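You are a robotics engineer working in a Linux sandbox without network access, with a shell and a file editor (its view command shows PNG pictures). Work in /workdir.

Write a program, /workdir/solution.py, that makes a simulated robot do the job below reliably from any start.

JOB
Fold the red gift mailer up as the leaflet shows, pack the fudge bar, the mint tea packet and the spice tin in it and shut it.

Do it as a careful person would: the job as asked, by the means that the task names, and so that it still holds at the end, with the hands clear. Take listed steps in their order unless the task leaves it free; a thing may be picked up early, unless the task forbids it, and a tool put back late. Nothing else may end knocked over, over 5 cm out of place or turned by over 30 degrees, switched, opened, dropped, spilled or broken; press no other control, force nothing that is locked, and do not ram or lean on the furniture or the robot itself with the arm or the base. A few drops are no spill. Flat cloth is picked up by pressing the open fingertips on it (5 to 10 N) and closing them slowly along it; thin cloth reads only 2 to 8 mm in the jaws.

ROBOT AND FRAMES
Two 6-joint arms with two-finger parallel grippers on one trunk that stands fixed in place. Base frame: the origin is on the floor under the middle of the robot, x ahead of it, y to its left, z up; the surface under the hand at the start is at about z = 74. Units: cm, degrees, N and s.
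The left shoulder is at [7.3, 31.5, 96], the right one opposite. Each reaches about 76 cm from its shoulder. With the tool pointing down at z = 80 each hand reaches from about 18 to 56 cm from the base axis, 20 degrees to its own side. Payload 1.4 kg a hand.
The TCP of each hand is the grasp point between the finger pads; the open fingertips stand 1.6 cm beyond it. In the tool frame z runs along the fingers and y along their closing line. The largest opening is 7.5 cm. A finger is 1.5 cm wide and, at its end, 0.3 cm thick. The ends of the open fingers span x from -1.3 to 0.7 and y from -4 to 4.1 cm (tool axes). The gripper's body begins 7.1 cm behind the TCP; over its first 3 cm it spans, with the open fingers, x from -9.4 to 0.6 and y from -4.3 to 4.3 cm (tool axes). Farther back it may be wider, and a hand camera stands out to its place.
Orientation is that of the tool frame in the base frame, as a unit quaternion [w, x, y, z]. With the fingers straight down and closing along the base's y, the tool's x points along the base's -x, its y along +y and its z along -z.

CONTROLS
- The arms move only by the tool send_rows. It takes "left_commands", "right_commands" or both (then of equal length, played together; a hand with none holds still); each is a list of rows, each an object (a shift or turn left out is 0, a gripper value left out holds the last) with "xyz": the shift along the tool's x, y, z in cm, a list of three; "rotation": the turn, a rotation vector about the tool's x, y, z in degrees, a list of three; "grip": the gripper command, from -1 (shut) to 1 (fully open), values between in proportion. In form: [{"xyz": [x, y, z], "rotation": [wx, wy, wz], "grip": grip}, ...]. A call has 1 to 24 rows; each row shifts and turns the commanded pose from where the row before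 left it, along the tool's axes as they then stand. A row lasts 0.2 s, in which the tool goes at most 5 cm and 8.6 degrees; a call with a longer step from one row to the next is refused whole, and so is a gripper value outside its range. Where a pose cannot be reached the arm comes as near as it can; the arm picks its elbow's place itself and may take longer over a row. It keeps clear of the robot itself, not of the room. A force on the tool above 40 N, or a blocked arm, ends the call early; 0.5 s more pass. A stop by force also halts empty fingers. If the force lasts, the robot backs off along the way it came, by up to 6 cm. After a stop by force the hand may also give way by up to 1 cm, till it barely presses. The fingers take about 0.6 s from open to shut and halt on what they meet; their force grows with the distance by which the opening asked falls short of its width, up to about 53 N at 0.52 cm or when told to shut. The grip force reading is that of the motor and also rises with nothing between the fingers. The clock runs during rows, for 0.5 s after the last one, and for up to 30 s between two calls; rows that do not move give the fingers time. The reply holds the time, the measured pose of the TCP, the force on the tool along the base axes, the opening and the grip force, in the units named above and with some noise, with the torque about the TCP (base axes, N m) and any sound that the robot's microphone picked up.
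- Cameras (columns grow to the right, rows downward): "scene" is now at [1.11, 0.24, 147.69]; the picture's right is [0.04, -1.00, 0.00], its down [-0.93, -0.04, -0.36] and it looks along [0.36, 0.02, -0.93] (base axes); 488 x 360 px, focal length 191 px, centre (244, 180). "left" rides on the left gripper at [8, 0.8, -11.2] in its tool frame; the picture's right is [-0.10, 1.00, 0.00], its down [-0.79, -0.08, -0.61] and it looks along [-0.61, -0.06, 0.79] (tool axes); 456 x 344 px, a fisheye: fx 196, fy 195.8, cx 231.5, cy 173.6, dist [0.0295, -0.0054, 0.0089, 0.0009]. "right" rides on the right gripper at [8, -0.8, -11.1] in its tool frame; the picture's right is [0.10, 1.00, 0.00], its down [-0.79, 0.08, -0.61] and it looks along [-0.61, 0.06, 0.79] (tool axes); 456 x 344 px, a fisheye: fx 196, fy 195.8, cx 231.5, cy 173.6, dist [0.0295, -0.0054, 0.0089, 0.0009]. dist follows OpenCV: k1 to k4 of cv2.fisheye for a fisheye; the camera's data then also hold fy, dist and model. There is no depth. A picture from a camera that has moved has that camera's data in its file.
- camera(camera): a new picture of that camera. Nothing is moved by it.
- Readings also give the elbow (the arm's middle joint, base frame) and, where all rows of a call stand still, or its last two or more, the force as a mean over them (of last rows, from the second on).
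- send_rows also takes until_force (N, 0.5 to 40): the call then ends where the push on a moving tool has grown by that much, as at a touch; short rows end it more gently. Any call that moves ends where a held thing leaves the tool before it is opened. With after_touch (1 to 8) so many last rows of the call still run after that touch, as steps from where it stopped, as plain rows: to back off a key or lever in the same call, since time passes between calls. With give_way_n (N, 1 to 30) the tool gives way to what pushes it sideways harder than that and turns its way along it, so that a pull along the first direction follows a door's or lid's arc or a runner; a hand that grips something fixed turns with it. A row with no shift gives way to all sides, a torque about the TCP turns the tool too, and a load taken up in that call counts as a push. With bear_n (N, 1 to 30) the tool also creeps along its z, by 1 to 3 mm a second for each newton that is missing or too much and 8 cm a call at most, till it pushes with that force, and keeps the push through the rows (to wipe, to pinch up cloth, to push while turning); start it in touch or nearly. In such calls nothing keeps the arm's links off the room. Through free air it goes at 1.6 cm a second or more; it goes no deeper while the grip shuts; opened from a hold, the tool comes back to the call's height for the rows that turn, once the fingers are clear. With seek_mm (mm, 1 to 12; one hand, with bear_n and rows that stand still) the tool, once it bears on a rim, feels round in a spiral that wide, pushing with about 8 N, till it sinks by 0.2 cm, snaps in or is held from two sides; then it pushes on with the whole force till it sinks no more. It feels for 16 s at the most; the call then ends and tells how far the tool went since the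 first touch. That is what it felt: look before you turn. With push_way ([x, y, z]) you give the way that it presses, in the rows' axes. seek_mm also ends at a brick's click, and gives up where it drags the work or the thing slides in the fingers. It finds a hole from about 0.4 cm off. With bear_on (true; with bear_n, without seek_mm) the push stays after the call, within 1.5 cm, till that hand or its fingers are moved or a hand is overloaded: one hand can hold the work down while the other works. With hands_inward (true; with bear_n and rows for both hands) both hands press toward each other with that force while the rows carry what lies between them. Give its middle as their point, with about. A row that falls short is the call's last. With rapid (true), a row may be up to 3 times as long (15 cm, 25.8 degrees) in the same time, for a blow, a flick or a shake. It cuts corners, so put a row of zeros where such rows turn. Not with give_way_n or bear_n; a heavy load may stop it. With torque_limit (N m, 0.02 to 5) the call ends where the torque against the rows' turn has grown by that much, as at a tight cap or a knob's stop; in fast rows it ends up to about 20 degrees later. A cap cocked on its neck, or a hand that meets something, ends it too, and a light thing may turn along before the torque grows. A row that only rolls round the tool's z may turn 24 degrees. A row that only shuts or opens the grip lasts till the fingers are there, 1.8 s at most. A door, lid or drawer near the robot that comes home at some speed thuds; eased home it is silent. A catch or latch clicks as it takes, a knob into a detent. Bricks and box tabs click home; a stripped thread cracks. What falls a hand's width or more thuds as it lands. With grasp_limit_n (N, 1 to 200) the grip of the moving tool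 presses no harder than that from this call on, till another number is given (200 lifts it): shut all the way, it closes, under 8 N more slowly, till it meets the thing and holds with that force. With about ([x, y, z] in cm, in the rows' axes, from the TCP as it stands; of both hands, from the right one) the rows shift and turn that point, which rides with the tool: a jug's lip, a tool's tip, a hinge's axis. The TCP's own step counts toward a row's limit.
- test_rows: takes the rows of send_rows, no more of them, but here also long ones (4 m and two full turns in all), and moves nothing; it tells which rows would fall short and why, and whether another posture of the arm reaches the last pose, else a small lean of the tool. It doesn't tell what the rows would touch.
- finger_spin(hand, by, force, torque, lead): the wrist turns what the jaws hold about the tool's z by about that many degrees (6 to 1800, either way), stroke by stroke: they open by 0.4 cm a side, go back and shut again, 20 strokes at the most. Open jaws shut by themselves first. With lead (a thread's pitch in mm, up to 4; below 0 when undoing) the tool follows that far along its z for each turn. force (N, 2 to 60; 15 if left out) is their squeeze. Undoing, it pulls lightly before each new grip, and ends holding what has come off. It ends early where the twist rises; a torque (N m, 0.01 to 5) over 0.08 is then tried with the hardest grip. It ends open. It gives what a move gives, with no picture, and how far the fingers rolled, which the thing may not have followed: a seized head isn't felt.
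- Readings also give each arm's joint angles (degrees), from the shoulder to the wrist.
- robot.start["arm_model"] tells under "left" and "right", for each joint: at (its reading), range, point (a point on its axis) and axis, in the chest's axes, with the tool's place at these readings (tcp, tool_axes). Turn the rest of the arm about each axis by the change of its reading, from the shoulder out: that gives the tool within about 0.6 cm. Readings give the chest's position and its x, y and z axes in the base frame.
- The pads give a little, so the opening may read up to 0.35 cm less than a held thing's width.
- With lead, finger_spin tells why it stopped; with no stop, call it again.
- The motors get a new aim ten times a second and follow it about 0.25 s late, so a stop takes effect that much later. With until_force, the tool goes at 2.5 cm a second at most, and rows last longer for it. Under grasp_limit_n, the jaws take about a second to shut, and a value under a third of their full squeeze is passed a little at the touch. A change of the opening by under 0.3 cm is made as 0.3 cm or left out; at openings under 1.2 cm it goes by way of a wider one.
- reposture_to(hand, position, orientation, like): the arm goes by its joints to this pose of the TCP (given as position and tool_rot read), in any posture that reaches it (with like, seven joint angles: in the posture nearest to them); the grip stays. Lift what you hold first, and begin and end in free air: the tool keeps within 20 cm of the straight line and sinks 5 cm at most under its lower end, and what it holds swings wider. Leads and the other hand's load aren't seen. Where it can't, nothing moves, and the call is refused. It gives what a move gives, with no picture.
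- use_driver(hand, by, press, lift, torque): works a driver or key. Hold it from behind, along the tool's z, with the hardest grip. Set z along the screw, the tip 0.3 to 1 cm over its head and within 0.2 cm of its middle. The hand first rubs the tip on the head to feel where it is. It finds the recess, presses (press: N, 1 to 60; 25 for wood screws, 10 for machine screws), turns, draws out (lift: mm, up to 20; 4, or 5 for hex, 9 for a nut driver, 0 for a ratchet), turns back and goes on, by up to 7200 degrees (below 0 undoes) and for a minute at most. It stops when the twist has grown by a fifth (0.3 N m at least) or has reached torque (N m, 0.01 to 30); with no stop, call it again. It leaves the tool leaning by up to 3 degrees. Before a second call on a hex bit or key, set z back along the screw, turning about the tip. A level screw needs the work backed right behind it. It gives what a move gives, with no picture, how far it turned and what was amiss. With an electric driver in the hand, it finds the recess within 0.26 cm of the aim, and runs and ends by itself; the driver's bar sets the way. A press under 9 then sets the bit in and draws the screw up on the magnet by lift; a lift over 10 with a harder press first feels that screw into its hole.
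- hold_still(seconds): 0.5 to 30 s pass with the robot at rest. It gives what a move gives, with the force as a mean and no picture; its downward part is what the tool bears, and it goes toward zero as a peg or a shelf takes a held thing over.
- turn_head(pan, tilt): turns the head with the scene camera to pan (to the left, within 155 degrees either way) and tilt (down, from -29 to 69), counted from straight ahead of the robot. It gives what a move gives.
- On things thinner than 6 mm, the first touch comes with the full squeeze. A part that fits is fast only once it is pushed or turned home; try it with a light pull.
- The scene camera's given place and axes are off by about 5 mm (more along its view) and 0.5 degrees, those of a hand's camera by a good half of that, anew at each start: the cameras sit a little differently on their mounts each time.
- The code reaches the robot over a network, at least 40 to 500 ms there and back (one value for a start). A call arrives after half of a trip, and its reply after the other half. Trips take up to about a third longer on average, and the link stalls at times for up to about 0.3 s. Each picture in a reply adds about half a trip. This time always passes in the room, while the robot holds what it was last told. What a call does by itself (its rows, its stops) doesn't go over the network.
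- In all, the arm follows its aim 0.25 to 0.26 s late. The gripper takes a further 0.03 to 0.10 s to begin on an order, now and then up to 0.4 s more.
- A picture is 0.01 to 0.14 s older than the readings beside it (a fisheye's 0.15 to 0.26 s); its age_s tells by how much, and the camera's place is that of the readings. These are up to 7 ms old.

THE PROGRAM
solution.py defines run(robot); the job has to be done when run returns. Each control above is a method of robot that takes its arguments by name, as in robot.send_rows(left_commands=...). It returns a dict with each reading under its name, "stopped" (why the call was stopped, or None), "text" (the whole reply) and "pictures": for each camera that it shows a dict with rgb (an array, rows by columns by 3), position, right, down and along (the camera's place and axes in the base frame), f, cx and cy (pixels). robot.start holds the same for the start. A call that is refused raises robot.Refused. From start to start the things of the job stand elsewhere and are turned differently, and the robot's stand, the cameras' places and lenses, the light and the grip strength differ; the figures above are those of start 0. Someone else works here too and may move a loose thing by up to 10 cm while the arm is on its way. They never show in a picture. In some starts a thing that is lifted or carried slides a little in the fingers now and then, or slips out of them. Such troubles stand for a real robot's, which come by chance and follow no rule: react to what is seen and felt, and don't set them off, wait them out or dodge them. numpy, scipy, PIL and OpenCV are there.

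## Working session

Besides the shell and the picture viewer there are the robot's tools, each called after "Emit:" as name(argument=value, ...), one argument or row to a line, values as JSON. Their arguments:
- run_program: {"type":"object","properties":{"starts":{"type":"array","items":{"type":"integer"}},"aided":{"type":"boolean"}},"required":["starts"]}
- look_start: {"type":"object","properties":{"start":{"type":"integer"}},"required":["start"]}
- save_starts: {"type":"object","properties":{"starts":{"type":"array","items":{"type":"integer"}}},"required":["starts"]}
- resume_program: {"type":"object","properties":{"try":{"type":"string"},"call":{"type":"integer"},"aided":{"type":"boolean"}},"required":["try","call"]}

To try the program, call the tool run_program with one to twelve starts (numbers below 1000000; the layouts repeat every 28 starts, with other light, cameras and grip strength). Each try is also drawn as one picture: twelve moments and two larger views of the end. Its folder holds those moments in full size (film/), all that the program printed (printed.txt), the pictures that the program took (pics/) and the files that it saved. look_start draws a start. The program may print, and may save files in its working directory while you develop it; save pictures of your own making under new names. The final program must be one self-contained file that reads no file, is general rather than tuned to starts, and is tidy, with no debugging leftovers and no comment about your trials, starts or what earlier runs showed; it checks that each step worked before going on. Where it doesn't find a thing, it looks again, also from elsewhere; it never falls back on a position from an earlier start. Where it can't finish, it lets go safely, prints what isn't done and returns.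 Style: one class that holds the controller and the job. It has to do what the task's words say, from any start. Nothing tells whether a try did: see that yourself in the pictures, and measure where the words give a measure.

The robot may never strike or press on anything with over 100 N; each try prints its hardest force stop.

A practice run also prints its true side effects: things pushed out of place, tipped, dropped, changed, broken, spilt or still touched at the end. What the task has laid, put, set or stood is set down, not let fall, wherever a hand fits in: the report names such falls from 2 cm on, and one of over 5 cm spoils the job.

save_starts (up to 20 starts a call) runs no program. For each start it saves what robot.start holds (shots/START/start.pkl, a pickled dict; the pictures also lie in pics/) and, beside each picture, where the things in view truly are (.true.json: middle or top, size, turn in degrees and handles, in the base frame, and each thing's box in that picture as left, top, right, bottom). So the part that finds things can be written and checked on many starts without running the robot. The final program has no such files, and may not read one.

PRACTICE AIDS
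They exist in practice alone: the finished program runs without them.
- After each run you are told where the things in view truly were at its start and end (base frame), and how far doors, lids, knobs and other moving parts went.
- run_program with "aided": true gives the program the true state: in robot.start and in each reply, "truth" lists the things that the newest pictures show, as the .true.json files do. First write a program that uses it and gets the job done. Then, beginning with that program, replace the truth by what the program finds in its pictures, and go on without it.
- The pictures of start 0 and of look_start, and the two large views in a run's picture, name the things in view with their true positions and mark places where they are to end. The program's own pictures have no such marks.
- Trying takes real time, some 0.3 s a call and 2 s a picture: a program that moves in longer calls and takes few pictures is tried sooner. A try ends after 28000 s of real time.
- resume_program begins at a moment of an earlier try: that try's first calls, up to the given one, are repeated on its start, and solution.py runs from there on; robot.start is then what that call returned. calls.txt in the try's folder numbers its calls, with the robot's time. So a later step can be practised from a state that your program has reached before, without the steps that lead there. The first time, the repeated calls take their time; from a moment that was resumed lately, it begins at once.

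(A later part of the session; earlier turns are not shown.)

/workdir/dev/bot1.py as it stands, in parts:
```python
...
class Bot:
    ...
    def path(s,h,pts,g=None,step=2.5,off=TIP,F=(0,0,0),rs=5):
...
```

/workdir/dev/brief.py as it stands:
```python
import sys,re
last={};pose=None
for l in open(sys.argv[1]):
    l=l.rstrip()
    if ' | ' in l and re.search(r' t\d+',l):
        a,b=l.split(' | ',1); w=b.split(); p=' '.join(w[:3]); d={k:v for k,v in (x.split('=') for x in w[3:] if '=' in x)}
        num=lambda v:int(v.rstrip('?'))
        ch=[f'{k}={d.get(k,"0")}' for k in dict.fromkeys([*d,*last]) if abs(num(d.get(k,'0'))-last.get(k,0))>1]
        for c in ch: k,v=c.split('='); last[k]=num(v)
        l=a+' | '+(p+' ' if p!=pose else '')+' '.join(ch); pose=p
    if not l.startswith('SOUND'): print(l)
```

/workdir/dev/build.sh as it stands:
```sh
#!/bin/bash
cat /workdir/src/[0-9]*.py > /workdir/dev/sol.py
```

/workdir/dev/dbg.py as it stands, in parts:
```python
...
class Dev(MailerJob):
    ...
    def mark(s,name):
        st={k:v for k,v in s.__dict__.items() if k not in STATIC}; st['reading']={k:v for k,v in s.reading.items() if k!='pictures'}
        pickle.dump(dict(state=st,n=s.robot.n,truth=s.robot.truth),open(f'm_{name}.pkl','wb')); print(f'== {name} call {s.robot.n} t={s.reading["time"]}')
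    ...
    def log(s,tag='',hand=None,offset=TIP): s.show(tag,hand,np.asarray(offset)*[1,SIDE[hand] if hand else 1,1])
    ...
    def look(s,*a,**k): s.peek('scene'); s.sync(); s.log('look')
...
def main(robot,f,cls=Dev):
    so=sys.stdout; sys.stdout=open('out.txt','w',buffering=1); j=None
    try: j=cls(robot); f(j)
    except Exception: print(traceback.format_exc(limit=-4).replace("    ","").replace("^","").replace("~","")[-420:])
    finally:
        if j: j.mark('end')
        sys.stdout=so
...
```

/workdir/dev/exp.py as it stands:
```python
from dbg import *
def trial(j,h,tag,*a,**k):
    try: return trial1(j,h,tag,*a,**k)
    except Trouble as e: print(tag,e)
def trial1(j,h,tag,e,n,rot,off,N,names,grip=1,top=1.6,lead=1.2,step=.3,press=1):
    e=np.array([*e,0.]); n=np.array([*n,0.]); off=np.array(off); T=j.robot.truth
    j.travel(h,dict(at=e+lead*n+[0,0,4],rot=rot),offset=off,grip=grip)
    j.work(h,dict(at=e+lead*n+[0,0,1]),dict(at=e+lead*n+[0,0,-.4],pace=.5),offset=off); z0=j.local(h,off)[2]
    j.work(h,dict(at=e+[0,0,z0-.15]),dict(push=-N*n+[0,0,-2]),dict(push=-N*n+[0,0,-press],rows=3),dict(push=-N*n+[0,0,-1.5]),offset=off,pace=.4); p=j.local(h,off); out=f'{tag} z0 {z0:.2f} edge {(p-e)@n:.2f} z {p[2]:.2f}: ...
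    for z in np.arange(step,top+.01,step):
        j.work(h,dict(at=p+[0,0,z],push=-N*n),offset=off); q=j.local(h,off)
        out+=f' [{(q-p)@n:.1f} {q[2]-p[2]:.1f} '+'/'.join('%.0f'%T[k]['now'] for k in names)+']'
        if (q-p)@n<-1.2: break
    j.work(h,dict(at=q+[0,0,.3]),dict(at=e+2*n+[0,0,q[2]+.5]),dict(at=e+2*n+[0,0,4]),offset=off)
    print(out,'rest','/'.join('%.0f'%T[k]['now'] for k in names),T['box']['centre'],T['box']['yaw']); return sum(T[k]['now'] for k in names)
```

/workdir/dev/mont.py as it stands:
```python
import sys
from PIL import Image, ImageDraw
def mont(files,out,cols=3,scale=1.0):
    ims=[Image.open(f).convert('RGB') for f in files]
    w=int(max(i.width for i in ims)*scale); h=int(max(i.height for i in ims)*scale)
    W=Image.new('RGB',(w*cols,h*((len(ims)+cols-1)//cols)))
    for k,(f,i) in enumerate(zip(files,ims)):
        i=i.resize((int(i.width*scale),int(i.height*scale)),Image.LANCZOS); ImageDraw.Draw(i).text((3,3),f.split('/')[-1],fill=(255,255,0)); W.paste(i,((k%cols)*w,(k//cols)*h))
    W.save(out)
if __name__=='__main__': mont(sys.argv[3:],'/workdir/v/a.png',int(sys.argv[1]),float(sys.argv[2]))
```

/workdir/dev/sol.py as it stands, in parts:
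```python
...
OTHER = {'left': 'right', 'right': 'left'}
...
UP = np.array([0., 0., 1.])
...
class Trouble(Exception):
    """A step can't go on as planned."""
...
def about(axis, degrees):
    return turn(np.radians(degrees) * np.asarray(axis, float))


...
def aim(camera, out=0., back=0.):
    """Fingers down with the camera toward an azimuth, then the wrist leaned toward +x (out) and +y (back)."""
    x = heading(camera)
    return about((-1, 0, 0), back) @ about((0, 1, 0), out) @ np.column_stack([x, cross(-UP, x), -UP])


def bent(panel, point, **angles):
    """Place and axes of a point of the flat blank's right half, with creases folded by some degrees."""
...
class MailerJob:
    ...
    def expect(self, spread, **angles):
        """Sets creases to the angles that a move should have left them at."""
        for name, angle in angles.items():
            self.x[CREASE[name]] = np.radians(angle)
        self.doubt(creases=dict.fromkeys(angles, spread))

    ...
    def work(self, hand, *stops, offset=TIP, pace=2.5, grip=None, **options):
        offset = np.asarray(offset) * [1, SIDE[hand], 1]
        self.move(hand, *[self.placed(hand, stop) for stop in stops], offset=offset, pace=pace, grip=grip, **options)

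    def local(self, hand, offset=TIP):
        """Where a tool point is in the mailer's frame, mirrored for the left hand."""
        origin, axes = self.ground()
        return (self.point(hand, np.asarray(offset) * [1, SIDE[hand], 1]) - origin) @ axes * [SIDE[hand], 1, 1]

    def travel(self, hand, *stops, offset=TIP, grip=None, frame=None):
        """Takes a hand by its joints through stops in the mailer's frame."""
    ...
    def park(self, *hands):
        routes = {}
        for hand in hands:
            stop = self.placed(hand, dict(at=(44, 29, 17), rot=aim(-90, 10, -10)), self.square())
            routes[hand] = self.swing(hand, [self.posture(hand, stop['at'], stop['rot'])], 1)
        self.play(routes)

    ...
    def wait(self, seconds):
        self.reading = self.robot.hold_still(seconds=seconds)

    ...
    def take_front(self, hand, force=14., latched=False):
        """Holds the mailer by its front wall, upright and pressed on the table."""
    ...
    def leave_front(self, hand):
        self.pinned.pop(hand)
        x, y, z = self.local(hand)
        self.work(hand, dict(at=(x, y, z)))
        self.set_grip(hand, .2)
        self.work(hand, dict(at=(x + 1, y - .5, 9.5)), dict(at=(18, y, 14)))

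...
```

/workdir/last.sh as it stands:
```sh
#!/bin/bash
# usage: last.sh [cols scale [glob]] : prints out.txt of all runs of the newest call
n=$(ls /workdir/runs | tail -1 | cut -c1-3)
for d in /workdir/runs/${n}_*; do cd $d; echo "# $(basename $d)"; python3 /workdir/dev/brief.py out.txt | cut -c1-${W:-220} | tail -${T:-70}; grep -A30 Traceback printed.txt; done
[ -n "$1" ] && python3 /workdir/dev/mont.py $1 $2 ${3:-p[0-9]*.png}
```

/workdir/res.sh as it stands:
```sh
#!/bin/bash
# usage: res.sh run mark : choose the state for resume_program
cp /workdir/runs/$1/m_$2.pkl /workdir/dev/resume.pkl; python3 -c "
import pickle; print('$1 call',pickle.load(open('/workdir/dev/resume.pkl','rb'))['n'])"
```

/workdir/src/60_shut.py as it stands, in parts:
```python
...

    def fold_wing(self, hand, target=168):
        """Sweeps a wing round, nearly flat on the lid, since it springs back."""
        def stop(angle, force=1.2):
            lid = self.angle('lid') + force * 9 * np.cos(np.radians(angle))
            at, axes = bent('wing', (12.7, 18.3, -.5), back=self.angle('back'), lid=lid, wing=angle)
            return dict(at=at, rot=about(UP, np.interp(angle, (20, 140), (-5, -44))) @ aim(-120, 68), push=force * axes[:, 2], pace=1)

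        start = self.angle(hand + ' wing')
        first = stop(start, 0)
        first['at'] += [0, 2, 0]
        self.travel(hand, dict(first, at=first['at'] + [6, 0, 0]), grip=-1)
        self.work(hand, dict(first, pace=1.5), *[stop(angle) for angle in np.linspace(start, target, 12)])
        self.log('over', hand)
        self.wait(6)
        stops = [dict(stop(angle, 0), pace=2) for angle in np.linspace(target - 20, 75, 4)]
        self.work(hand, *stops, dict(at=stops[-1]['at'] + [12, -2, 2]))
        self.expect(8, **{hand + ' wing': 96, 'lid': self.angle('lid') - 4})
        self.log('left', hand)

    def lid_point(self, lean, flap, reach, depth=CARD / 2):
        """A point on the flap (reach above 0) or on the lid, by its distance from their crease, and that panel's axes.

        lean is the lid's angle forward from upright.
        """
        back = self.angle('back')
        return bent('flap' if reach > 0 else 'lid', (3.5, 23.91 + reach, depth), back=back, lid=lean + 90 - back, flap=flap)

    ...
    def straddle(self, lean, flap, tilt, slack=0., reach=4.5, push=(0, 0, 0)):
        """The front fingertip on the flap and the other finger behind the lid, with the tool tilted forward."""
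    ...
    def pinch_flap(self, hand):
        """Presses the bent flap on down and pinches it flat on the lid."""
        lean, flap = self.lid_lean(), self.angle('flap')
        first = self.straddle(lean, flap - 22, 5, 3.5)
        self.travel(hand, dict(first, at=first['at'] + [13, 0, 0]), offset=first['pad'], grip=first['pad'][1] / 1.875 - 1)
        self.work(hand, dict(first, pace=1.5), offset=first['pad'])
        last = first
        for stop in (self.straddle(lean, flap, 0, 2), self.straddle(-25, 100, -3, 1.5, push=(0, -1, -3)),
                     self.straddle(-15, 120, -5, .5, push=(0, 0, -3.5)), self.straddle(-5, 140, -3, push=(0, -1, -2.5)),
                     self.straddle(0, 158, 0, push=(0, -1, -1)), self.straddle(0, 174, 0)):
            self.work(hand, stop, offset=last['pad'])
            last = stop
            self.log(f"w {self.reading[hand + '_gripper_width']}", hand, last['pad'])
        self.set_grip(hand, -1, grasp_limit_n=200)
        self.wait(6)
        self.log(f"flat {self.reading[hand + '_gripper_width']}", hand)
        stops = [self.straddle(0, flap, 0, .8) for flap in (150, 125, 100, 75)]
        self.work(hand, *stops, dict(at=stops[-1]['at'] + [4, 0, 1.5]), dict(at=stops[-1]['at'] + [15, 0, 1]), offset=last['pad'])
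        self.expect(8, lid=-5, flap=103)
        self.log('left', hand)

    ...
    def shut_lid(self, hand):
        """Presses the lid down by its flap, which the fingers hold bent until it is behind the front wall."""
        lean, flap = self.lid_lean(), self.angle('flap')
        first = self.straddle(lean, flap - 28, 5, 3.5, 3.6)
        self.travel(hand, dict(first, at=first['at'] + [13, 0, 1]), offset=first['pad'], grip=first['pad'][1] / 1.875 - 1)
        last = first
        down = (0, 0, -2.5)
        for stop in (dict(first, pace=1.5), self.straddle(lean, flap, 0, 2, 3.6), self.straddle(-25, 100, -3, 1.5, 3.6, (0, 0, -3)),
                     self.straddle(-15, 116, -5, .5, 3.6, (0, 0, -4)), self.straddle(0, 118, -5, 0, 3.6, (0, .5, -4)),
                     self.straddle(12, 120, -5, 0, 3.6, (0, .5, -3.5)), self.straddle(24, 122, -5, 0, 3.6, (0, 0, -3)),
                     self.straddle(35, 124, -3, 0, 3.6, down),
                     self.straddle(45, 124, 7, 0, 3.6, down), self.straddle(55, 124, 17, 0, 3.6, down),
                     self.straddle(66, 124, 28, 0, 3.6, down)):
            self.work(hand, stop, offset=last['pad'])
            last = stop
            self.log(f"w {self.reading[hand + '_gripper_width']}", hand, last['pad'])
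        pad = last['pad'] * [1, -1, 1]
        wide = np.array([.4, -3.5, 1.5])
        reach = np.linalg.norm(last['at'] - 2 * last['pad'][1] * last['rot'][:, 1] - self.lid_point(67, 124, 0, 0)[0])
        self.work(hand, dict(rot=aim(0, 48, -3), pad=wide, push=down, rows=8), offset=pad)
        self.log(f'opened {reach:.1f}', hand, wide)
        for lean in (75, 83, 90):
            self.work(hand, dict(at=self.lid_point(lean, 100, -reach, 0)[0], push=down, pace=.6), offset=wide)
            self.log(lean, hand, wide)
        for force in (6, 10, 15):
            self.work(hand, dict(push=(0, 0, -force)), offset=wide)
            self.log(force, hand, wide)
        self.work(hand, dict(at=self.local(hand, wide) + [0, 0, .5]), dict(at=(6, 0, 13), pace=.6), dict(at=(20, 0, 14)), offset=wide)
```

```bash
cd /workdir; W=200 ./last.sh
```

```text
# 065_start12
261 look | 37.0,0.9,74.2 -91 t1 front=89 back=89 lid=-27 flap=72 lfe=89? lbe=90? lo=90 lt=86 li=94 rfe=90? rbe=90? ro=90 rt=80 ri=99
265 over d -3.9,7.8,12.6 at -6.7,10.2,12.9 F -11,-2,5 | 37.8,0.0,74.2 -97 t0 lw=65
267 left d -22.0,2.5,16.1 at -22.4,3.2,16.0 F 4,-4,2 | 37.3,0.3,74.3 -94 t2 back=91 lid=-13 lw=36
268 look | 
273 look | 36.9,0.5,74.1 -92 t0 
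277 front held 0.22 d -3.2,-5.6,4.2 at -3.4,-5.6,4.1 F -0,-0,14 | 37.3,0.2,74.1 -93 t0 front=91 lid=-16
278 look | 
== m2 call 278 t=627.7
281 over d 3.9,6.5,13.0 at 4.1,6.8,12.7 F 3,-4,4 | back=88 lid=-21 rw=165
283 left d 22.0,0.9,15.7 at 22.2,2.1,15.7 F -3,-3,3 | lid=-12 rw=98
288 look | 
== n call 288 t=660.2
290 w 5.07 d 3.5,6.4,21.3 at 3.4,6.7,21.4 F 3,-6,-1 | 
291 w 5.07 d 3.5,5.2,20.1 at 3.4,5.3,20.3 F 0,-0,2 | lid=-10
292 w 5.04 d 3.5,6.9,18.5 at 3.8,7.5,18.5 F 3,-7,1 | back=90
293 w 4.14 d 3.5,5.0,17.5 at 3.8,6.2,18.6 F 1,7,7 | lid=-3
294 w 3.44 d 3.5,2.5,16.9 at 4.1,2.9,16.4 F -1,1,1 | 34.2,0.5,74.1 -104 t0 
295 w 3.44 d 3.5,0.7,15.9 at 4.5,0.9,14.4 F -1,6,1 | 33.5,0.4,74.1 -109 t0 lid=0
296 w 3.75 d 3.5,-0.9,14.6 at 4.5,-0.8,13.2 F -2,7,-0 | 32.0,0.6,74.1 -114 t0 
297 w 4.03 d 3.5,-2.0,13.1 at 4.3,-2.1,12.1 F -1,6,-1 | 30.6,0.9,74.1 -119 t0 
298 w 4.03 d 3.5,-2.9,11.7 at 4.6,-3.6,10.5 F -2,5,0 | 28.9,1.6,74.3 -125 t2 
299 w 4.03 d 3.5,-3.5,10.1 at 4.5,-4.4,8.7 F -3,6,-1 | 27.7,2.2,74.6 -126 t11 
300 w 4.03 d 3.5,-3.8,8.3 at 4.8,-5.0,6.5 F 1,1,3 | 25.6,2.7,74.2 -118 t19 lid=-2
301 opened 4.4 d 3.5,-0.2,10.3 at 4.4,-0.5,9.1 F 2,-5,1 | 25.4,2.7,74.1 -116 t23 
302 75 d 3.5,-0.6,9.3 at 4.6,-1.4,7.9 F 1,1,4 | 
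303 83 d 3.5,-0.8,8.4 at 4.6,-1.5,7.0 F 2,1,2 | 
304 90 d 3.5,-0.8,7.6 at 4.6,-1.6,6.2 F 2,1,4 | 
305 6 d 3.5,-0.8,7.6 at 5.6,-2.6,5.0 F 1,0,3 | 25.3,2.7,74.1 -116 t23 
306 10 d 3.5,-0.8,7.6 at 7.0,-4.1,3.4 F 0,1,3 | 
307 15 d 3.5,-0.8,7.6 at 8.9,-5.8,1.8 F -1,1,1 | 24.3,2.7,73.8 -119 t19 lid=-4
311 look | 24.0,2.8,73.7 -122 t17 rw=100
313 look | 
== end call 313 t=717.6
```

```bash
cd /workdir; python3 - <<'E'
p='src/60_shut.py'; s=open(p).read()
s=s.replace("""            lid = self.angle('lid') + force * 9 * np.cos(np.radians(angle))
            at, axes = bent('wing', (12.7, 18.3, -.5), back=self.angle('back'), lid=lid, wing=angle)
""","""            lid = np.interp(angle, (0, 25, 100, 168), (rest + 4, .3 * rest + 2, .3 * rest + 2, rest - 6)) if force else rest
            at, axes = bent('wing', (12.9, 18.6, -.5), back=self.angle('back'), lid=lid, wing=angle)
""").replace("""        start = self.angle(hand + ' wing')
""","""        start, rest = self.angle(hand + ' wing'), self.angle('lid')
""").replace("""        stops = [dict(stop(angle, 0), pace=2) for angle in np.linspace(target - 20, 75, 4)]
        self.work(hand, *stops, dict(at=stops[-1]['at'] + [12, -2, 2]))""","""        stops = [dict(stop(angle), push=(0, 0, 0), pace=2) for angle in np.linspace(target - 20, 75, 4)]
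        self.work(hand, *stops, dict(at=stops[-1]['at'] + [12, -2, 2]))""")
a=s.index("        first = self.straddle(lean, flap - 28, 5, 3.5, 3.6)"); b=s.index("            self.work(hand, stop, offset=last['pad'])",a)
s=s[:a]+'''        first = self.straddle(lean, flap - 25, 0, 9, 4.3)
        self.travel(hand, dict(first, at=first['at'] + [13, 0, 1]), offset=first['pad'], grip=1)
        last = first
        down = (0, 0, -1.5)
        for stop in (dict(first, pace=1.5), self.straddle(lean, flap + 6, -3, 9, 4.3, down),
                     *[self.straddle(angle, 82, -6, 9, 4.3, down) for angle in np.linspace(lean, 28, 4)[1:]],
                     *[self.straddle(angle, bend, angle - 90 + bend / 2, 0, 4.3, down)
                       for angle, bend in ((38, 84), (41, 97), (44, 110), (47, 122), (55, 122), (63, 122))]):
'''+s[b:]
s=s.replace("self.lid_point(67, 124, 0, 0)[0])","self.lid_point(63, 122, 0, 0)[0])").replace("for lean in (75, 83, 90):","for lean in (72, 81, 90):")
open(p,'w').write(s)
E
bash dev/build.sh; cat > solution.py <<'E'
import sys; sys.path.insert(0,'/workdir/dev')
from exp import *
def job(j):
    j.look(); j.fold_wing('left'); j.look()
    j.leave_front('right'); j.park('left'); j.look(); j.take_front('left',latched=True); j.look(); j.mark('m2')
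    j.fold_wing('right'); j.leave_front('left'); j.park('left'); j.look(); j.mark('n')
    if min(j.angle('left wing'),j.angle('right wing'))<90: return
    j.shut_lid('right'); j.park('right'); j.look(); j.wait(10); j.look()
def run(robot): main(robot,job)
E
./res.sh 060_start12 k
```

```text
060_start12 call 260
```

Emit:
resume_program(
  try="060_start12",
  call=260,
  aided=true,
)

```text
start 12: the program ran to its end; ended at 661 s after 28 calls; force stops 0; side effects: none; picture: runs/066_start12/film.png
truly, at the start (base frame, cm): red gift mailer middle [42.2, 1.8, 74.1], turned -96.0 degrees; fudge bar middle [56.1, 19.9, 74.9], turned 15.0 degrees; red gift mailer inside top [42.6, 1.8, 74.3], turned -96.0 degrees; mint tea packet middle [46.1, 33.8, 74.9], turned 78.0 degrees; spice tin middle [44.4, -36.0, 74.9], turned -123.0 degrees; red gift mailer right front ear middle [31.9, -8.7, 74.1], turned to -0.0 degrees (shut 90.0, open 0.0); red gift mailer right wall top middle [40.5, -15.1, 74.1], turned to 0.0 degrees (shut 90.0, open 0.0); red gift mailer right outer wall middle [40.9, -11.1, 74.1], turned to -0.0 degrees (shut 90.0, open 0.0); red gift mailer right inner wall middle [40.1, -19.0, 74.1], turned to 0.0 degrees (shut 90.0, open 0.0); red gift mailer front wall middle [33.0, 2.8, 74.1], turned to -0.0 degrees (shut 90.0, open 0.0); red gift mailer right back ear middle [50.1, -10.6, 74.1], turned to 0.0 degrees (shut 90.0, open 0.0); red gift mailer back wall middle [51.5, 0.8, 74.1], turned to -0.0 degrees (shut 90.0, open 0.0); red gift mailer left front ear middle [34.3, 14.2, 74.1], turned to -0.0 degrees (shut 90.0, open 0.0); red gift mailer right lid wing middle [59.4, -11.0, 74.1], turned to 0.0 degrees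 (shut 90.0, open 0.0); red gift mailer left outer wall middle [43.6, 14.7, 74.1], turned to -0.0 degrees (shut 90.0, open 0.0); red gift mailer lid middle [60.6, -0.1, 74.1], turned to -0.0 degrees (shut 90.0, open 0.0)
truly, at the end (base frame, cm): red gift mailer middle [37.0, 0.8, 74.1], turned -91.0 degrees; fudge bar middle [56.2, 19.9, 74.9], turned 15.0 degrees; red gift mailer inside top [37.4, 0.8, 74.3], turned -91.0 degrees; mint tea packet middle [46.1, 33.8, 74.9], turned 78.0 degrees; spice tin middle [44.4, -36.0, 74.9], turned -123.0 degrees; red gift mailer right lid wing middle [43.5, -10.2, 86.8], turned to 10.5 degrees (shut 90.0, open 0.0); red gift mailer right wall top middle [36.8, -8.2, 81.5], turned to 80.3 degrees (shut 90.0, open 0.0); red gift mailer right outer wall middle [36.8, -8.5, 77.8], turned to 89.7 degrees (shut 90.0, open 0.0); red gift mailer right inner wall middle [36.8, -7.8, 78.0], turned to 99.0 degrees (shut 90.0, open 0.0); red gift mailer tuck flap middle [43.1, 0.7, 93.9], turned to 71.6 degrees (shut 90.0, open 0.0); red gift mailer lid middle [44.3, 0.7, 86.7], turned to -15.7 degrees (shut 90.0, open 0.0); red gift mailer front wall middle [31.4, 1.0, 77.8], turned to 90.7 degrees (shut 90.0, open 0.0); red gift mailer back wall middle [42.7, 0.7, 77.8], turned to 89.4 degrees (shut 90.0, open 0.0); red gift mailer left lid wing middle [41.9, 8.4, 87.4], turned to 101.8 degrees (shut 90.0, open 0.0); red gift mailer left wall top middle [37.2, 9.9, 81.5], turned to 85.7 degrees (shut 90.0, open 0.0); red gift mailer left inner wall middle [37.2, 9.5, 77.9], turned to 93.8 degrees (shut 90.0, open 0.0)
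truly, parts that move: red gift mailer right front ear turns from 90 (shut) to 0 (open) degrees: -0 at the start, -0 to -0 on the way, -0 at the end; red gift mailer right wall top turns from 90 (shut) to 0 (open) degrees: 0 at the start, 0 to 80.3 on the way, 80.3 at the end; red gift mailer right outer wall turns from 90 (shut) to 0 (open) degrees: -0 at the start, -0 to 89.7 on the way, 89.7 at the end; red gift mailer right inner wall turns from 90 (shut) to 0 (open) degrees: 0 at the start, 0 to 99.1 on the way, 99 at the end; red gift mailer front wall turns from 90 (shut) to 0 (open) degrees: -0 at the start, -0 to 91.1 on the way, 90.7 at the end; red gift mailer right back ear turns from 90 (shut) to 0 (open) degrees: 0 at the start, 0 to 0 on the way, 0 at the end; red gift mailer back wall turns from 90 (shut) to 0 (open) degrees: -0 at the start, -0 to 90.3 on the way, 89.4 at the end; red gift mailer left front ear turns from 90 (shut) to 0 (open) degrees: -0 at the start, -0 to -0 on the way, -0 at the end
```

```bash
cd /workdir; W=200 ./last.sh
```

```text
# 066_start12
261 look | 37.0,0.9,74.2 -91 t1 front=89 back=89 lid=-27 flap=72 lfe=89? lbe=90? lo=90 lt=86 li=94 rfe=90? rbe=90? ro=90 rt=80 ri=99
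265 over d -3.7,7.6,13.1 at -3.9,7.4,13.0 F -2,-4,5 | 37.0,0.9,74.1 -91 t0 lid=-25 lw=171
267 left d -22.0,0.1,15.6 at -22.5,0.9,15.5 F 4,-3,2 | 37.0,0.9,74.2 -91 t1 lid=-16 lw=102
268 look | 
273 look | 36.9,0.9,74.1 -91 t0 
277 front held 0.22 d -3.2,-5.6,4.2 at -3.5,-5.8,3.9 F 2,-1,13 | 37.0,0.8,74.1 -91 t0 front=91
278 look | 
== m2 call 278 t=628.5
281 over d 3.7,6.3,13.3 at 4.1,6.8,13.1 F 3,-4,4 | lid=-18 rw=2
283 left d 22.0,-0.3,15.3 at 22.3,0.9,15.3 F -3,-2,2 | lid=-16 rw=10
288 look | 
== n call 288 t=660.7
== end call 288 t=660.7
```

```bash
cd /workdir; python3 - <<'E'
p='src/60_shut.py'; s=open(p).read()
s=s.replace("(rest + 4, .3 * rest + 2, .3 * rest + 2, rest - 6))","(rest + 2, max(rest, -14) + 6, max(rest, -14) + 6, rest - 6))").replace("(12.9, 18.6, -.5)","(12.3, 19, -.6)")
open(p,'w').write(s)
E
bash dev/build.sh; cat > solution.py <<'E'
import sys; sys.path.insert(0,'/workdir/dev')
from exp import *
def job(j):
    j.fold_wing('right'); j.leave_front('left'); j.park('left'); j.look(); j.mark('n')
    if min(j.angle('left wing'),j.angle('right wing'))<90: return
    j.shut_lid('right'); j.park('right'); j.look(); j.wait(10); j.look()
def run(robot): main(robot,job)
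E
./res.sh 066_start12 m2
```

```text
066_start12 call 278
```

Emit:
resume_program(
  try="066_start12",
  call=278,
  aided=true,
)

```text
start 12: the program ran to its end; ended at 661 s after 10 calls; force stops 0; side effects: none; picture: runs/067_start12/film.png
truly, at the start (base frame, cm): red gift mailer middle [42.2, 1.8, 74.1], turned -96.0 degrees; fudge bar middle [56.1, 19.9, 74.9], turned 15.0 degrees; red gift mailer inside top [42.6, 1.8, 74.3], turned -96.0 degrees; mint tea packet middle [46.1, 33.8, 74.9], turned 78.0 degrees; spice tin middle [44.4, -36.0, 74.9], turned -123.0 degrees; red gift mailer right front ear middle [31.9, -8.7, 74.1], turned to -0.0 degrees (shut 90.0, open 0.0); red gift mailer right wall top middle [40.5, -15.1, 74.1], turned to 0.0 degrees (shut 90.0, open 0.0); red gift mailer right outer wall middle [40.9, -11.1, 74.1], turned to -0.0 degrees (shut 90.0, open 0.0); red gift mailer right inner wall middle [40.1, -19.0, 74.1], turned to 0.0 degrees (shut 90.0, open 0.0); red gift mailer front wall middle [33.0, 2.8, 74.1], turned to -0.0 degrees (shut 90.0, open 0.0); red gift mailer right back ear middle [50.1, -10.6, 74.1], turned to 0.0 degrees (shut 90.0, open 0.0); red gift mailer back wall middle [51.5, 0.8, 74.1], turned to -0.0 degrees (shut 90.0, open 0.0); red gift mailer left front ear middle [34.3, 14.2, 74.1], turned to -0.0 degrees (shut 90.0, open 0.0); red gift mailer right lid wing middle [59.4, -11.0, 74.1], turned to 0.0 degrees (shut 90.0, open 0.0); red gift mailer left outer wall middle [43.6, 14.7, 74.1], turned to -0.0 degrees (shut 90.0, open 0.0); red gift mailer lid middle [60.6, -0.1, 74.1], turned to -0.0 degrees (shut 90.0, open 0.0)
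truly, at the end (base frame, cm): red gift mailer middle [37.0, 0.8, 74.1], turned -91.0 degrees; fudge bar middle [56.2, 19.9, 74.9], turned 15.0 degrees; red gift mailer inside top [37.4, 0.8, 74.3], turned -91.0 degrees; mint tea packet middle [46.1, 33.8, 74.9], turned 78.0 degrees; spice tin middle [44.4, -36.0, 74.9], turned -123.0 degrees; red gift mailer right lid wing middle [41.5, -7.5, 87.4], turned to 88.9 degrees (shut 90.0, open 0.0); red gift mailer right wall top middle [36.8, -8.2, 81.5], turned to 80.3 degrees (shut 90.0, open 0.0); red gift mailer right outer wall middle [36.8, -8.5, 77.8], turned to 89.7 degrees (shut 90.0, open 0.0); red gift mailer right inner wall middle [36.8, -7.8, 78.0], turned to 99.0 degrees (shut 90.0, open 0.0); red gift mailer tuck flap middle [43.2, 0.7, 93.8], turned to 71.7 degrees (shut 90.0, open 0.0); red gift mailer lid middle [44.3, 0.7, 86.7], turned to -16.0 degrees (shut 90.0, open 0.0); red gift mailer back wall middle [42.7, 0.7, 77.8], turned to 89.4 degrees (shut 90.0, open 0.0); red gift mailer front wall middle [31.4, 1.0, 77.8], turned to 91.0 degrees (shut 90.0, open 0.0); red gift mailer left lid wing middle [41.9, 8.4, 87.4], turned to 101.9 degrees (shut 90.0, open 0.0); red gift mailer left wall top middle [37.2, 9.8, 81.5], turned to 85.7 degrees (shut 90.0, open 0.0); red gift mailer left inner wall middle [37.2, 9.5, 77.9], turned to 93.8 degrees (shut 90.0, open 0.0)
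truly, parts that move: red gift mailer right front ear turns from 90 (shut) to 0 (open) degrees: -0 at the start, -0 to -0 on the way, -0 at the end; red gift mailer right wall top turns from 90 (shut) to 0 (open) degrees: 0 at the start, 0 to 80.3 on the way, 80.3 at the end; red gift mailer right outer wall turns from 90 (shut) to 0 (open) degrees: -0 at the start, -0 to 89.7 on the way, 89.7 at the end; red gift mailer right inner wall turns from 90 (shut) to 0 (open) degrees: 0 at the start, 0 to 99.1 on the way, 99 at the end; red gift mailer front wall turns from 90 (shut) to 0 (open) degrees: -0 at the start, -0 to 91.1 on the way, 91 at the end; red gift mailer right back ear turns from 90 (shut) to 0 (open) degrees: 0 at the start, 0 to 0 on the way, 0 at the end; red gift mailer back wall turns from 90 (shut) to 0 (open) degrees: -0 at the start, -0 to 90.3 on the way, 89.4 at the end; red gift mailer left front ear turns from 90 (shut) to 0 (open) degrees: -0 at the start, -0 to -0 on the way, -0 at the end
```

```bash
cd /workdir; W=200 ./last.sh
```

```text
# 067_start12
281 over d 4.3,6.5,13.7 at 4.7,6.9,13.5 F 4,-5,4 | 37.0,0.8,74.1 -91 t0 front=91 back=88 lid=-26 flap=72 lfe=89? lbe=90? lw=102 lo=90 lt=86 li=94 rfe=90? rbe=90? rw=150 ro=90 rt=80 ri=99
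283 left d 22.0,0.9,16.0 at 22.2,2.1,16.0 F -4,-3,2 | lid=-16 rw=89
288 look | 
== n call 288 t=660.9
== end call 288 t=660.9
```

```bash
cd /workdir; python3 - <<'E'
p='src/60_shut.py'; s=open(p).read()
a=s.index("    def fold_wing"); b=s.index("    def lid_point")
s=s[:a]+'''    def fold_wing(self, hand, target=172):
        """Sweeps a wing round, flat on the lid, since it springs back. The lid gives way forward, then backward."""
        def stop(angle, force=1.3):
            given = max(rest, -14) + 6
            lid = np.interp(angle, (0, 25, 100, 170), (rest + 2, given, given, min(rest, -12) - 8)) if force else rest
            at, axes = bent('wing', (np.interp(angle, (100, 150), (12.3, 13)), 19, -.6), back=self.angle('back'), lid=lid, wing=angle)
            return dict(at=at, rot=about(UP, np.interp(angle, (20, 140), (-5, -44))) @ aim(-120, 68), push=force * axes[:, 2], pace=1)

        start, rest = self.angle(hand + ' wing'), self.angle('lid')
        first = stop(start - 28, 0)
        self.travel(hand, dict(first, at=first['at'] + [7, 0, 0]), grip=-1)
        self.work(hand, dict(first, pace=1.5), *[stop(angle) for angle in np.linspace(start, target, 12)])
        self.log('over', hand)
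        self.wait(5)
        stops = [dict(stop(angle), push=(0, 0, 0), pace=2) for angle in np.linspace(target - 20, 75, 4)]
        self.work(hand, *stops, dict(at=stops[-1]['at'] + [12, -2, 2]))
        self.expect(8, **{hand + ' wing': 100, 'lid': -15})
        self.log('left', hand)

'''+s[b:]
open(p,'w').write(s)
E
bash dev/build.sh; ./res.sh 066_start12 m2
```

```text
066_start12 call 278
```

Emit:
resume_program(
  try="066_start12",
  call=278,
  aided=true,
)

```text
start 12: the program ran to its end; ended at 714 s after 34 calls; force stops 0; side effects: none; picture: runs/068_start12/film.png
truly, at the start (base frame, cm): red gift mailer middle [42.2, 1.8, 74.1], turned -96.0 degrees; fudge bar middle [56.1, 19.9, 74.9], turned 15.0 degrees; red gift mailer inside top [42.6, 1.8, 74.3], turned -96.0 degrees; mint tea packet middle [46.1, 33.8, 74.9], turned 78.0 degrees; spice tin middle [44.4, -36.0, 74.9], turned -123.0 degrees; red gift mailer right front ear middle [31.9, -8.7, 74.1], turned to -0.0 degrees (shut 90.0, open 0.0); red gift mailer right wall top middle [40.5, -15.1, 74.1], turned to 0.0 degrees (shut 90.0, open 0.0); red gift mailer right outer wall middle [40.9, -11.1, 74.1], turned to -0.0 degrees (shut 90.0, open 0.0); red gift mailer right inner wall middle [40.1, -19.0, 74.1], turned to 0.0 degrees (shut 90.0, open 0.0); red gift mailer front wall middle [33.0, 2.8, 74.1], turned to -0.0 degrees (shut 90.0, open 0.0); red gift mailer right back ear middle [50.1, -10.6, 74.1], turned to 0.0 degrees (shut 90.0, open 0.0); red gift mailer back wall middle [51.5, 0.8, 74.1], turned to -0.0 degrees (shut 90.0, open 0.0); red gift mailer left front ear middle [34.3, 14.2, 74.1], turned to -0.0 degrees (shut 90.0, open 0.0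); red gift mailer right lid wing middle [59.4, -11.0, 74.1], turned to 0.0 degrees (shut 90.0, open 0.0); red gift mailer left outer wall middle [43.6, 14.7, 74.1], turned to -0.0 degrees (shut 90.0, open 0.0); red gift mailer lid middle [60.6, -0.1, 74.1], turned to -0.0 degrees (shut 90.0, open 0.0)
truly, at the end (base frame, cm): red gift mailer middle [32.0, 3.1, 74.1], turned -94.0 degrees; fudge bar middle [56.2, 19.9, 74.9], turned 15.0 degrees; red gift mailer inside top [32.4, 3.1, 74.3], turned -94.0 degrees; mint tea packet middle [46.1, 33.8, 74.9], turned 78.0 degrees; spice tin middle [44.4, -36.0, 74.9], turned -123.0 degrees; red gift mailer left wall top middle [32.6, 12.1, 81.5], turned to 85.6 degrees (shut 90.0, open 0.0); red gift mailer left lid wing middle [35.2, 10.6, 86.8], turned to 101.5 degrees (shut 90.0, open 0.0); red gift mailer left outer wall middle [32.6, 12.5, 77.8], turned to 89.6 degrees (shut 90.0, open 0.0); red gift mailer left inner wall middle [32.6, 11.8, 77.9], turned to 93.8 degrees (shut 90.0, open 0.0); red gift mailer right lid wing middle [34.1, -5.8, 86.8], turned to 77.0 degrees (shut 90.0, open 0.0); red gift mailer right wall top middle [31.4, -5.9, 81.4], turned to 94.5 degrees (shut 90.0, open 0.0); red gift mailer right outer wall middle [31.4, -6.2, 77.8], turned to 89.7 degrees (shut 90.0, open 0.0); red gift mailer tuck flap middle [34.0, 3.0, 93.3], turned to 71.9 degrees (shut 90.0, open 0.0); red gift mailer right inner wall middle [31.4, -5.5, 77.8], turned to 85.0 degrees (shut 90.0, open 0.0); red gift mailer lid middle [37.3, 2.8, 86.9], turned to 1.2 degrees (shut 90.0, open 0.0); red gift mailer front wall middle [26.4, 3.5, 77.8], turned to 90.5 degrees (shut 90.0, open 0.0)
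truly, parts that move: red gift mailer right front ear turns from 90 (shut) to 0 (open) degrees: -0 at the start, -0 to -0 on the way, -0 at the end; red gift mailer right wall top turns from 90 (shut) to 0 (open) degrees: 0 at the start, 0 to 96.2 on the way, 94.5 at the end; red gift mailer right outer wall turns from 90 (shut) to 0 (open) degrees: -0 at the start, -0 to 89.7 on the way, 89.7 at the end; red gift mailer right inner wall turns from 90 (shut) to 0 (open) degrees: 0 at the start, 0 to 99 on the way, 85 at the end; red gift mailer front wall turns from 90 (shut) to 0 (open) degrees: -0 at the start, -0 to 91.1 on the way, 90.5 at the end; red gift mailer right back ear turns from 90 (shut) to 0 (open) degrees: 0 at the start, 0 to 0 on the way, 0 at the end; red gift mailer back wall turns from 90 (shut) to 0 (open) degrees: -0 at the start, -0 to 91 on the way, 90.8 at the end; red gift mailer left front ear turns from 90 (shut) to 0 (open) degrees: -0 at the start, -0 to -0 on the way, -0 at the end
```

```bash
cd /workdir; W=200 ./last.sh
```

```text
# 068_start12
281 over d 3.5,6.9,13.6 at 4.0,7.2,13.3 F 2,-5,5 | 37.0,0.8,74.1 -91 t0 front=91 back=88 lid=-25 flap=72 lfe=89? lbe=90? lw=102 lo=90 lt=86 li=94 rfe=90? rbe=90? rw=162 ro=90 rt=80 ri=99
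283 left d 22.0,0.9,16.0 at 22.2,2.1,16.0 F -3,-3,2 | lid=-16 rw=96
288 look | 
== n call 288 t=660.0
290 w 7.5 d 3.5,6.8,21.7 at 3.5,7.0,21.7 F 3,-9,-2 | 
291 w 7.5 d 3.5,5.2,20.2 at 3.8,5.5,19.6 F -1,8,2 | back=90 lid=-7 flap=74
292 w 7.5 d 3.5,1.8,19.3 at 3.7,2.2,19.1 F -2,8,2 | lid=-3 flap=90
293 w 7.5 d 3.5,-1.1,17.9 at 4.0,-0.8,17.2 F -1,9,0 | 36.8,0.8,74.1 -92 t0 lid=-7 flap=72
294 w 7.5 d 3.5,-3.5,15.8 at 3.9,-3.1,15.2 F -2,7,-0 | 35.0,1.0,74.1 -94 t0 
295 w 6.61 d 3.5,-4.7,13.9 at 3.8,-3.9,13.7 F 2,1,3 | 33.6,1.2,74.1 -95 t0 rw=94
296 w 5.99 d 3.5,-4.5,12.6 at 3.7,-4.4,12.9 F -1,5,2 | 32.1,0.9,74.2 -91 t0 flap=74 rw=89
297 w 5.96 d 3.5,-3.9,11.5 at 3.6,-3.9,12.0 F -1,3,3 | flap=80 rw=82 lid=0
298 w 5.96 d 3.5,-3.3,10.7 at 3.6,-3.0,11.3 F -1,3,4 | 32.2,0.9,74.2 -91 t0 lid=2 flap=86 rw=75
299 w 5.96 d 3.5,-3.6,9.4 at 3.1,-2.9,10.6 F 1,0,8 | 32.8,1.2,74.2 -90 t1 lid=13
300 w 5.94 d 3.5,-3.8,8.1 at 2.8,-2.9,10.2 F 8,-2,25 | 33.4,1.5,74.3 -91 t1 lid=20 rt=96 ri=84
301 opened 4.3 d 3.5,-0.1,10.6 at 3.8,0.7,10.6 F 2,-4,2 | 32.7,1.9,74.2 -95 t0 lid=6 flap=79 rw=77
302 72 d 3.5,-0.6,9.7 at 3.5,0.6,10.5 F 3,1,8 | 32.6,2.1,74.2 -96 t0 
303 81 d 3.5,-0.8,8.6 at 3.6,0.2,9.1 F 1,0,5 | 32.4,2.9,74.2 -98 t0 flap=81
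304 90 d 3.5,-0.9,7.6 at 3.6,0.0,8.1 F 2,1,5 | 32.3,3.6,74.1 -99 t0 flap=88
305 6 d 3.5,-0.9,7.6 at 4.0,-0.4,7.5 F 2,0,8 | 32.1,3.8,74.1 -99 t0 flap=91
306 10 d 3.5,-0.9,7.6 at 4.2,-0.5,7.2 F 2,2,12 | flap=93
307 15 d 3.5,-0.9,7.6 at 4.3,-0.7,7.0 F 1,2,17 | 
310 look | 32.0,3.1,74.1 -94 t0 flap=72 lid=0
312 look | 
== end call 312 t=713.0
```

```bash
cd /workdir; python3 - <<'E'
p='src/60_shut.py'; s=open(p).read()
a=s.index("        first = self.straddle(lean, flap - 25, 0, 9, 4.3)"); b=s.index("            self.work(hand, stop, offset=last['pad'])",a)
s=s[:a]+'''        first = self.straddle(lean, flap - 25, 0, 3.5, 4)
        self.travel(hand, dict(first, at=first['at'] + [13, 0, 1]), offset=first['pad'], grip=first['pad'][1] / 1.875 - 1)
        last = first
        down = (0, 0, -3.5)
        for stop in (dict(first, pace=1.5), self.straddle(lean, flap + 4, -3, 2, 4, (0, 0, -2)),
                     self.straddle(.5 * lean, 97, -5, 1, 4, down), self.straddle(-3, 118, -8, 0, 4, down),
                     *[self.straddle(angle, 122, max(angle - 33, -8), 0, 4, down) for angle in (6, 16, 26, 36, 46, 55, 64)]):
'''+s[b:]
s=s.replace("self.lid_point(63, 122, 0, 0)[0])","self.lid_point(64, 122, 0, 0)[0])")
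open(p,'w').write(s)
E
bash dev/build.sh; cat > solution.py <<'E'
import sys; sys.path.insert(0,'/workdir/dev')
from exp import *
def job(j):
    j.shut_lid('right'); j.park('right'); j.look(); j.wait(10); j.look()
def run(robot): main(robot,job)
E
./res.sh 068_start12 n
```

```text
068_start12 call 288
```

Emit:
resume_program(
  try="068_start12",
  call=288,
  aided=true,
)

```text
start 12: the program ran to its end; ended at 719 s after 25 calls; force stops 0; side effects: treats right dust is still touched; picture: runs/069_start12/film.png
truly, at the start (base frame, cm): red gift mailer middle [42.2, 1.8, 74.1], turned -96.0 degrees; fudge bar middle [56.1, 19.9, 74.9], turned 15.0 degrees; red gift mailer inside top [42.6, 1.8, 74.3], turned -96.0 degrees; mint tea packet middle [46.1, 33.8, 74.9], turned 78.0 degrees; spice tin middle [44.4, -36.0, 74.9], turned -123.0 degrees; red gift mailer right front ear middle [31.9, -8.7, 74.1], turned to -0.0 degrees (shut 90.0, open 0.0); red gift mailer right wall top middle [40.5, -15.1, 74.1], turned to 0.0 degrees (shut 90.0, open 0.0); red gift mailer right outer wall middle [40.9, -11.1, 74.1], turned to -0.0 degrees (shut 90.0, open 0.0); red gift mailer right inner wall middle [40.1, -19.0, 74.1], turned to 0.0 degrees (shut 90.0, open 0.0); red gift mailer front wall middle [33.0, 2.8, 74.1], turned to -0.0 degrees (shut 90.0, open 0.0); red gift mailer right back ear middle [50.1, -10.6, 74.1], turned to 0.0 degrees (shut 90.0, open 0.0); red gift mailer back wall middle [51.5, 0.8, 74.1], turned to -0.0 degrees (shut 90.0, open 0.0); red gift mailer left front ear middle [34.3, 14.2, 74.1], turned to -0.0 degrees (shut 90.0, open 0.0); red gift mailer right lid wing middle [59.4, -11.0, 74.1], turned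 to 0.0 degrees (shut 90.0, open 0.0); red gift mailer left outer wall middle [43.6, 14.7, 74.1], turned to -0.0 degrees (shut 90.0, open 0.0); red gift mailer lid middle [60.6, -0.1, 74.1], turned to -0.0 degrees (shut 90.0, open 0.0)
truly, at the end (base frame, cm): red gift mailer middle [22.3, 2.2, 73.2], turned -116.0 degrees; fudge bar middle [56.2, 19.9, 74.9], turned 15.0 degrees; red gift mailer inside top [22.6, 2.1, 73.5], turned -116.0 degrees; mint tea packet middle [46.1, 33.8, 74.9], turned 78.0 degrees; spice tin middle [44.4, -36.0, 74.9], turned -123.0 degrees; red gift mailer left wall top middle [24.2, 10.3, 81.4], turned to 85.7 degrees (shut 90.0, open 0.0); red gift mailer left outer wall middle [25.4, 10.6, 77.9], turned to 89.6 degrees (shut 90.0, open 0.0); red gift mailer left lid wing middle [25.1, 7.5, 87.6], turned to 101.5 degrees (shut 90.0, open 0.0); red gift mailer left inner wall middle [25.0, 9.9, 77.9], turned to 93.8 degrees (shut 90.0, open 0.0); red gift mailer right lid wing middle [18.7, -5.9, 85.7], turned to 109.6 degrees (shut 90.0, open 0.0); red gift mailer right wall top middle [16.3, -5.8, 79.2], turned to 80.3 degrees (shut 90.0, open 0.0); red gift mailer right outer wall middle [17.2, -6.1, 75.6], turned to 89.7 degrees (shut 90.0, open 0.0); red gift mailer right inner wall middle [17.5, -5.5, 75.8], turned to 99.0 degrees (shut 90.0, open 0.0)
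truly, parts that move: red gift mailer right front ear turns from 90 (shut) to 0 (open) degrees: -0 at the start, -0 to -0 on the way, -0 at the end; red gift mailer right wall top turns from 90 (shut) to 0 (open) degrees: 0 at the start, 0 to 80.3 on the way, 80.3 at the end; red gift mailer right outer wall turns from 90 (shut) to 0 (open) degrees: -0 at the start, -0 to 89.7 on the way, 89.7 at the end; red gift mailer right inner wall turns from 90 (shut) to 0 (open) degrees: 0 at the start, 0 to 99 on the way, 99 at the end; red gift mailer front wall turns from 90 (shut) to 0 (open) degrees: -0 at the start, -0 to 91.1 on the way, 90.6 at the end; red gift mailer right back ear turns from 90 (shut) to 0 (open) degrees: 0 at the start, 0 to 0 on the way, 0 at the end; red gift mailer back wall turns from 90 (shut) to 0 (open) degrees: -0 at the start, -0 to 91 on the way, 90.5 at the end; red gift mailer left front ear turns from 90 (shut) to 0 (open) degrees: -0 at the start, -0 to -0 on the way, -0 at the end
```

```bash
cd /workdir; W=200 ./last.sh
```

```text
# 069_start12
290 w 5.57 d 3.5,7.0,21.5 at 3.5,7.1,21.4 F 3,-9,-3 | 37.0,0.8,74.1 -91 t0 front=91 back=89 lid=-16 flap=72 lfe=89? lbe=90? lw=102 lo=90 lt=86 li=94 rfe=90? rbe=90? rw=96 ro=90 rt=80 ri=99
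291 w 5.57 d 3.5,5.5,20.1 at 3.9,5.8,19.6 F -2,8,2 | lid=-8 flap=74
292 w 5.24 d 3.5,3.3,18.5 at 4.0,3.4,17.8 F -0,5,2 | 34.3,1.3,74.1 -101 t0 back=91 lid=-4 flap=72
293 w 3.75 d 3.5,2.6,16.8 at 4.3,2.6,15.9 F 1,0,3 | 34.0,1.3,74.1 -102 t0 
294 w 3.75 d 3.5,1.3,16.0 at 4.5,1.3,14.5 F -2,8,-0 | 33.3,1.3,74.1 -106 t0 lid=-2
295 w 4.06 d 3.5,-0.1,15.1 at 4.5,0.0,13.6 F -2,7,-1 | 32.2,1.5,74.1 -109 t0 
296 w 4.34 d 3.5,-1.3,14.0 at 4.6,-1.3,12.5 F -1,7,-1 | 31.0,1.6,74.1 -113 t0 lid=0
297 w 4.34 d 3.5,-2.4,12.7 at 4.8,-3.2,11.2 F -1,6,-1 | 29.0,2.1,74.1 -122 t0 
298 w 4.34 d 3.5,-3.1,11.2 at 5.1,-4.3,9.4 F -1,5,-2 | 28.4,2.3,74.7 -123 t10 
299 w 4.34 d 3.5,-3.6,9.7 at 5.1,-4.8,7.8 F -2,5,-2 | 26.0,2.9,74.3 -115 t14 lid=-3
300 w 4.34 d 3.5,-3.9,8.3 at 5.4,-5.4,5.8 F 0,1,4 | 25.5,3.0,74.1 -112 t26 
301 opened 4.3 d 3.5,-0.2,10.5 at 4.9,-0.9,8.8 F 1,-4,0 | 24.9,3.1,73.9 -109 t25 
302 72 d 3.5,-0.5,9.6 at 5.0,-1.9,7.7 F 1,1,3 | 
303 81 d 3.5,-0.8,8.6 at 5.0,-2.0,6.7 F 1,1,2 | 24.8,3.1,73.9 -109 t25 
304 90 d 3.5,-0.9,7.6 at 5.1,-2.2,5.7 F 1,1,3 | 
305 6 d 3.5,-0.9,7.6 at 5.6,-2.7,4.9 F 0,0,3 | 
306 10 d 3.5,-0.9,7.6 at 7.1,-4.1,3.4 F 1,1,3 | 24.3,3.1,73.7 -110 t22 
307 15 d 3.5,-0.9,7.6 at 9.1,-6.1,1.7 F 0,-0,3 | 23.2,3.0,73.5 -116 t17 lid=-7 rw=98
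311 look | 22.3,2.2,73.2 -116 t16 back=89 rw=110
313 look | back=91 lid=-11
== end call 313 t=718.1
```

```bash
cd /workdir; python3 - <<'E'
p='src/60_shut.py'; s=open(p).read()
a=s.index("        first = self.straddle(lean, flap - 25, 0, 3.5, 4)"); b=s.index("        pad = last['pad'] * [1, -1, 1]",a)
s=s[:a]+'''        first = self.straddle(lean, flap - 20, 0, 3, 5.5)
        self.travel(hand, dict(first, at=first['at'] + [13, 0, 1]), offset=first['pad'], grip=first['pad'][1] / 1.875 - 1)
        last = first
        down = (0, 0, -3.5)
        for i, stop in enumerate((dict(first, pace=1.5), self.straddle(.7 * lean, flap + 2, -3, 2, 5.2, (0, 0, -1)),
                     self.straddle(-4, 86, -5, 1.5, 4.7, (0, 0, -2.5)), self.straddle(-3, 102, -8, .5, 4.3, down),
                     *[self.straddle(angle, 122, max(angle - 33, -8), 0, 4.1, down) for angle in (0, 8, 17, 26, 36, 46, 55, 64)])):
            self.work(hand, stop, offset=last['pad'])
            last = stop
            self.log(f"w {self.reading[hand + '_gripper_width']}", hand, last['pad'])
            if self.local(hand, last['pad'])[2] < stop['at'][2] - .9:
                raise Trouble('lost the flap')
            if i == 4:
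                self.leave_front(OTHER[hand])
                self.log('alone', hand, last['pad'])
'''+s[b:]
open(p,'w').write(s)
E
bash dev/build.sh; cat > solution.py <<'E'
import sys; sys.path.insert(0,'/workdir/dev')
from exp import *
def job(j):
    j.take_front('left',latched=True); j.look(); j.mark('o')
    j.shut_lid('right'); j.park('right'); j.look(); j.wait(10); j.look()
def run(robot): main(robot,job)
E
./res.sh 068_start12 n
```

```text
068_start12 call 288
```

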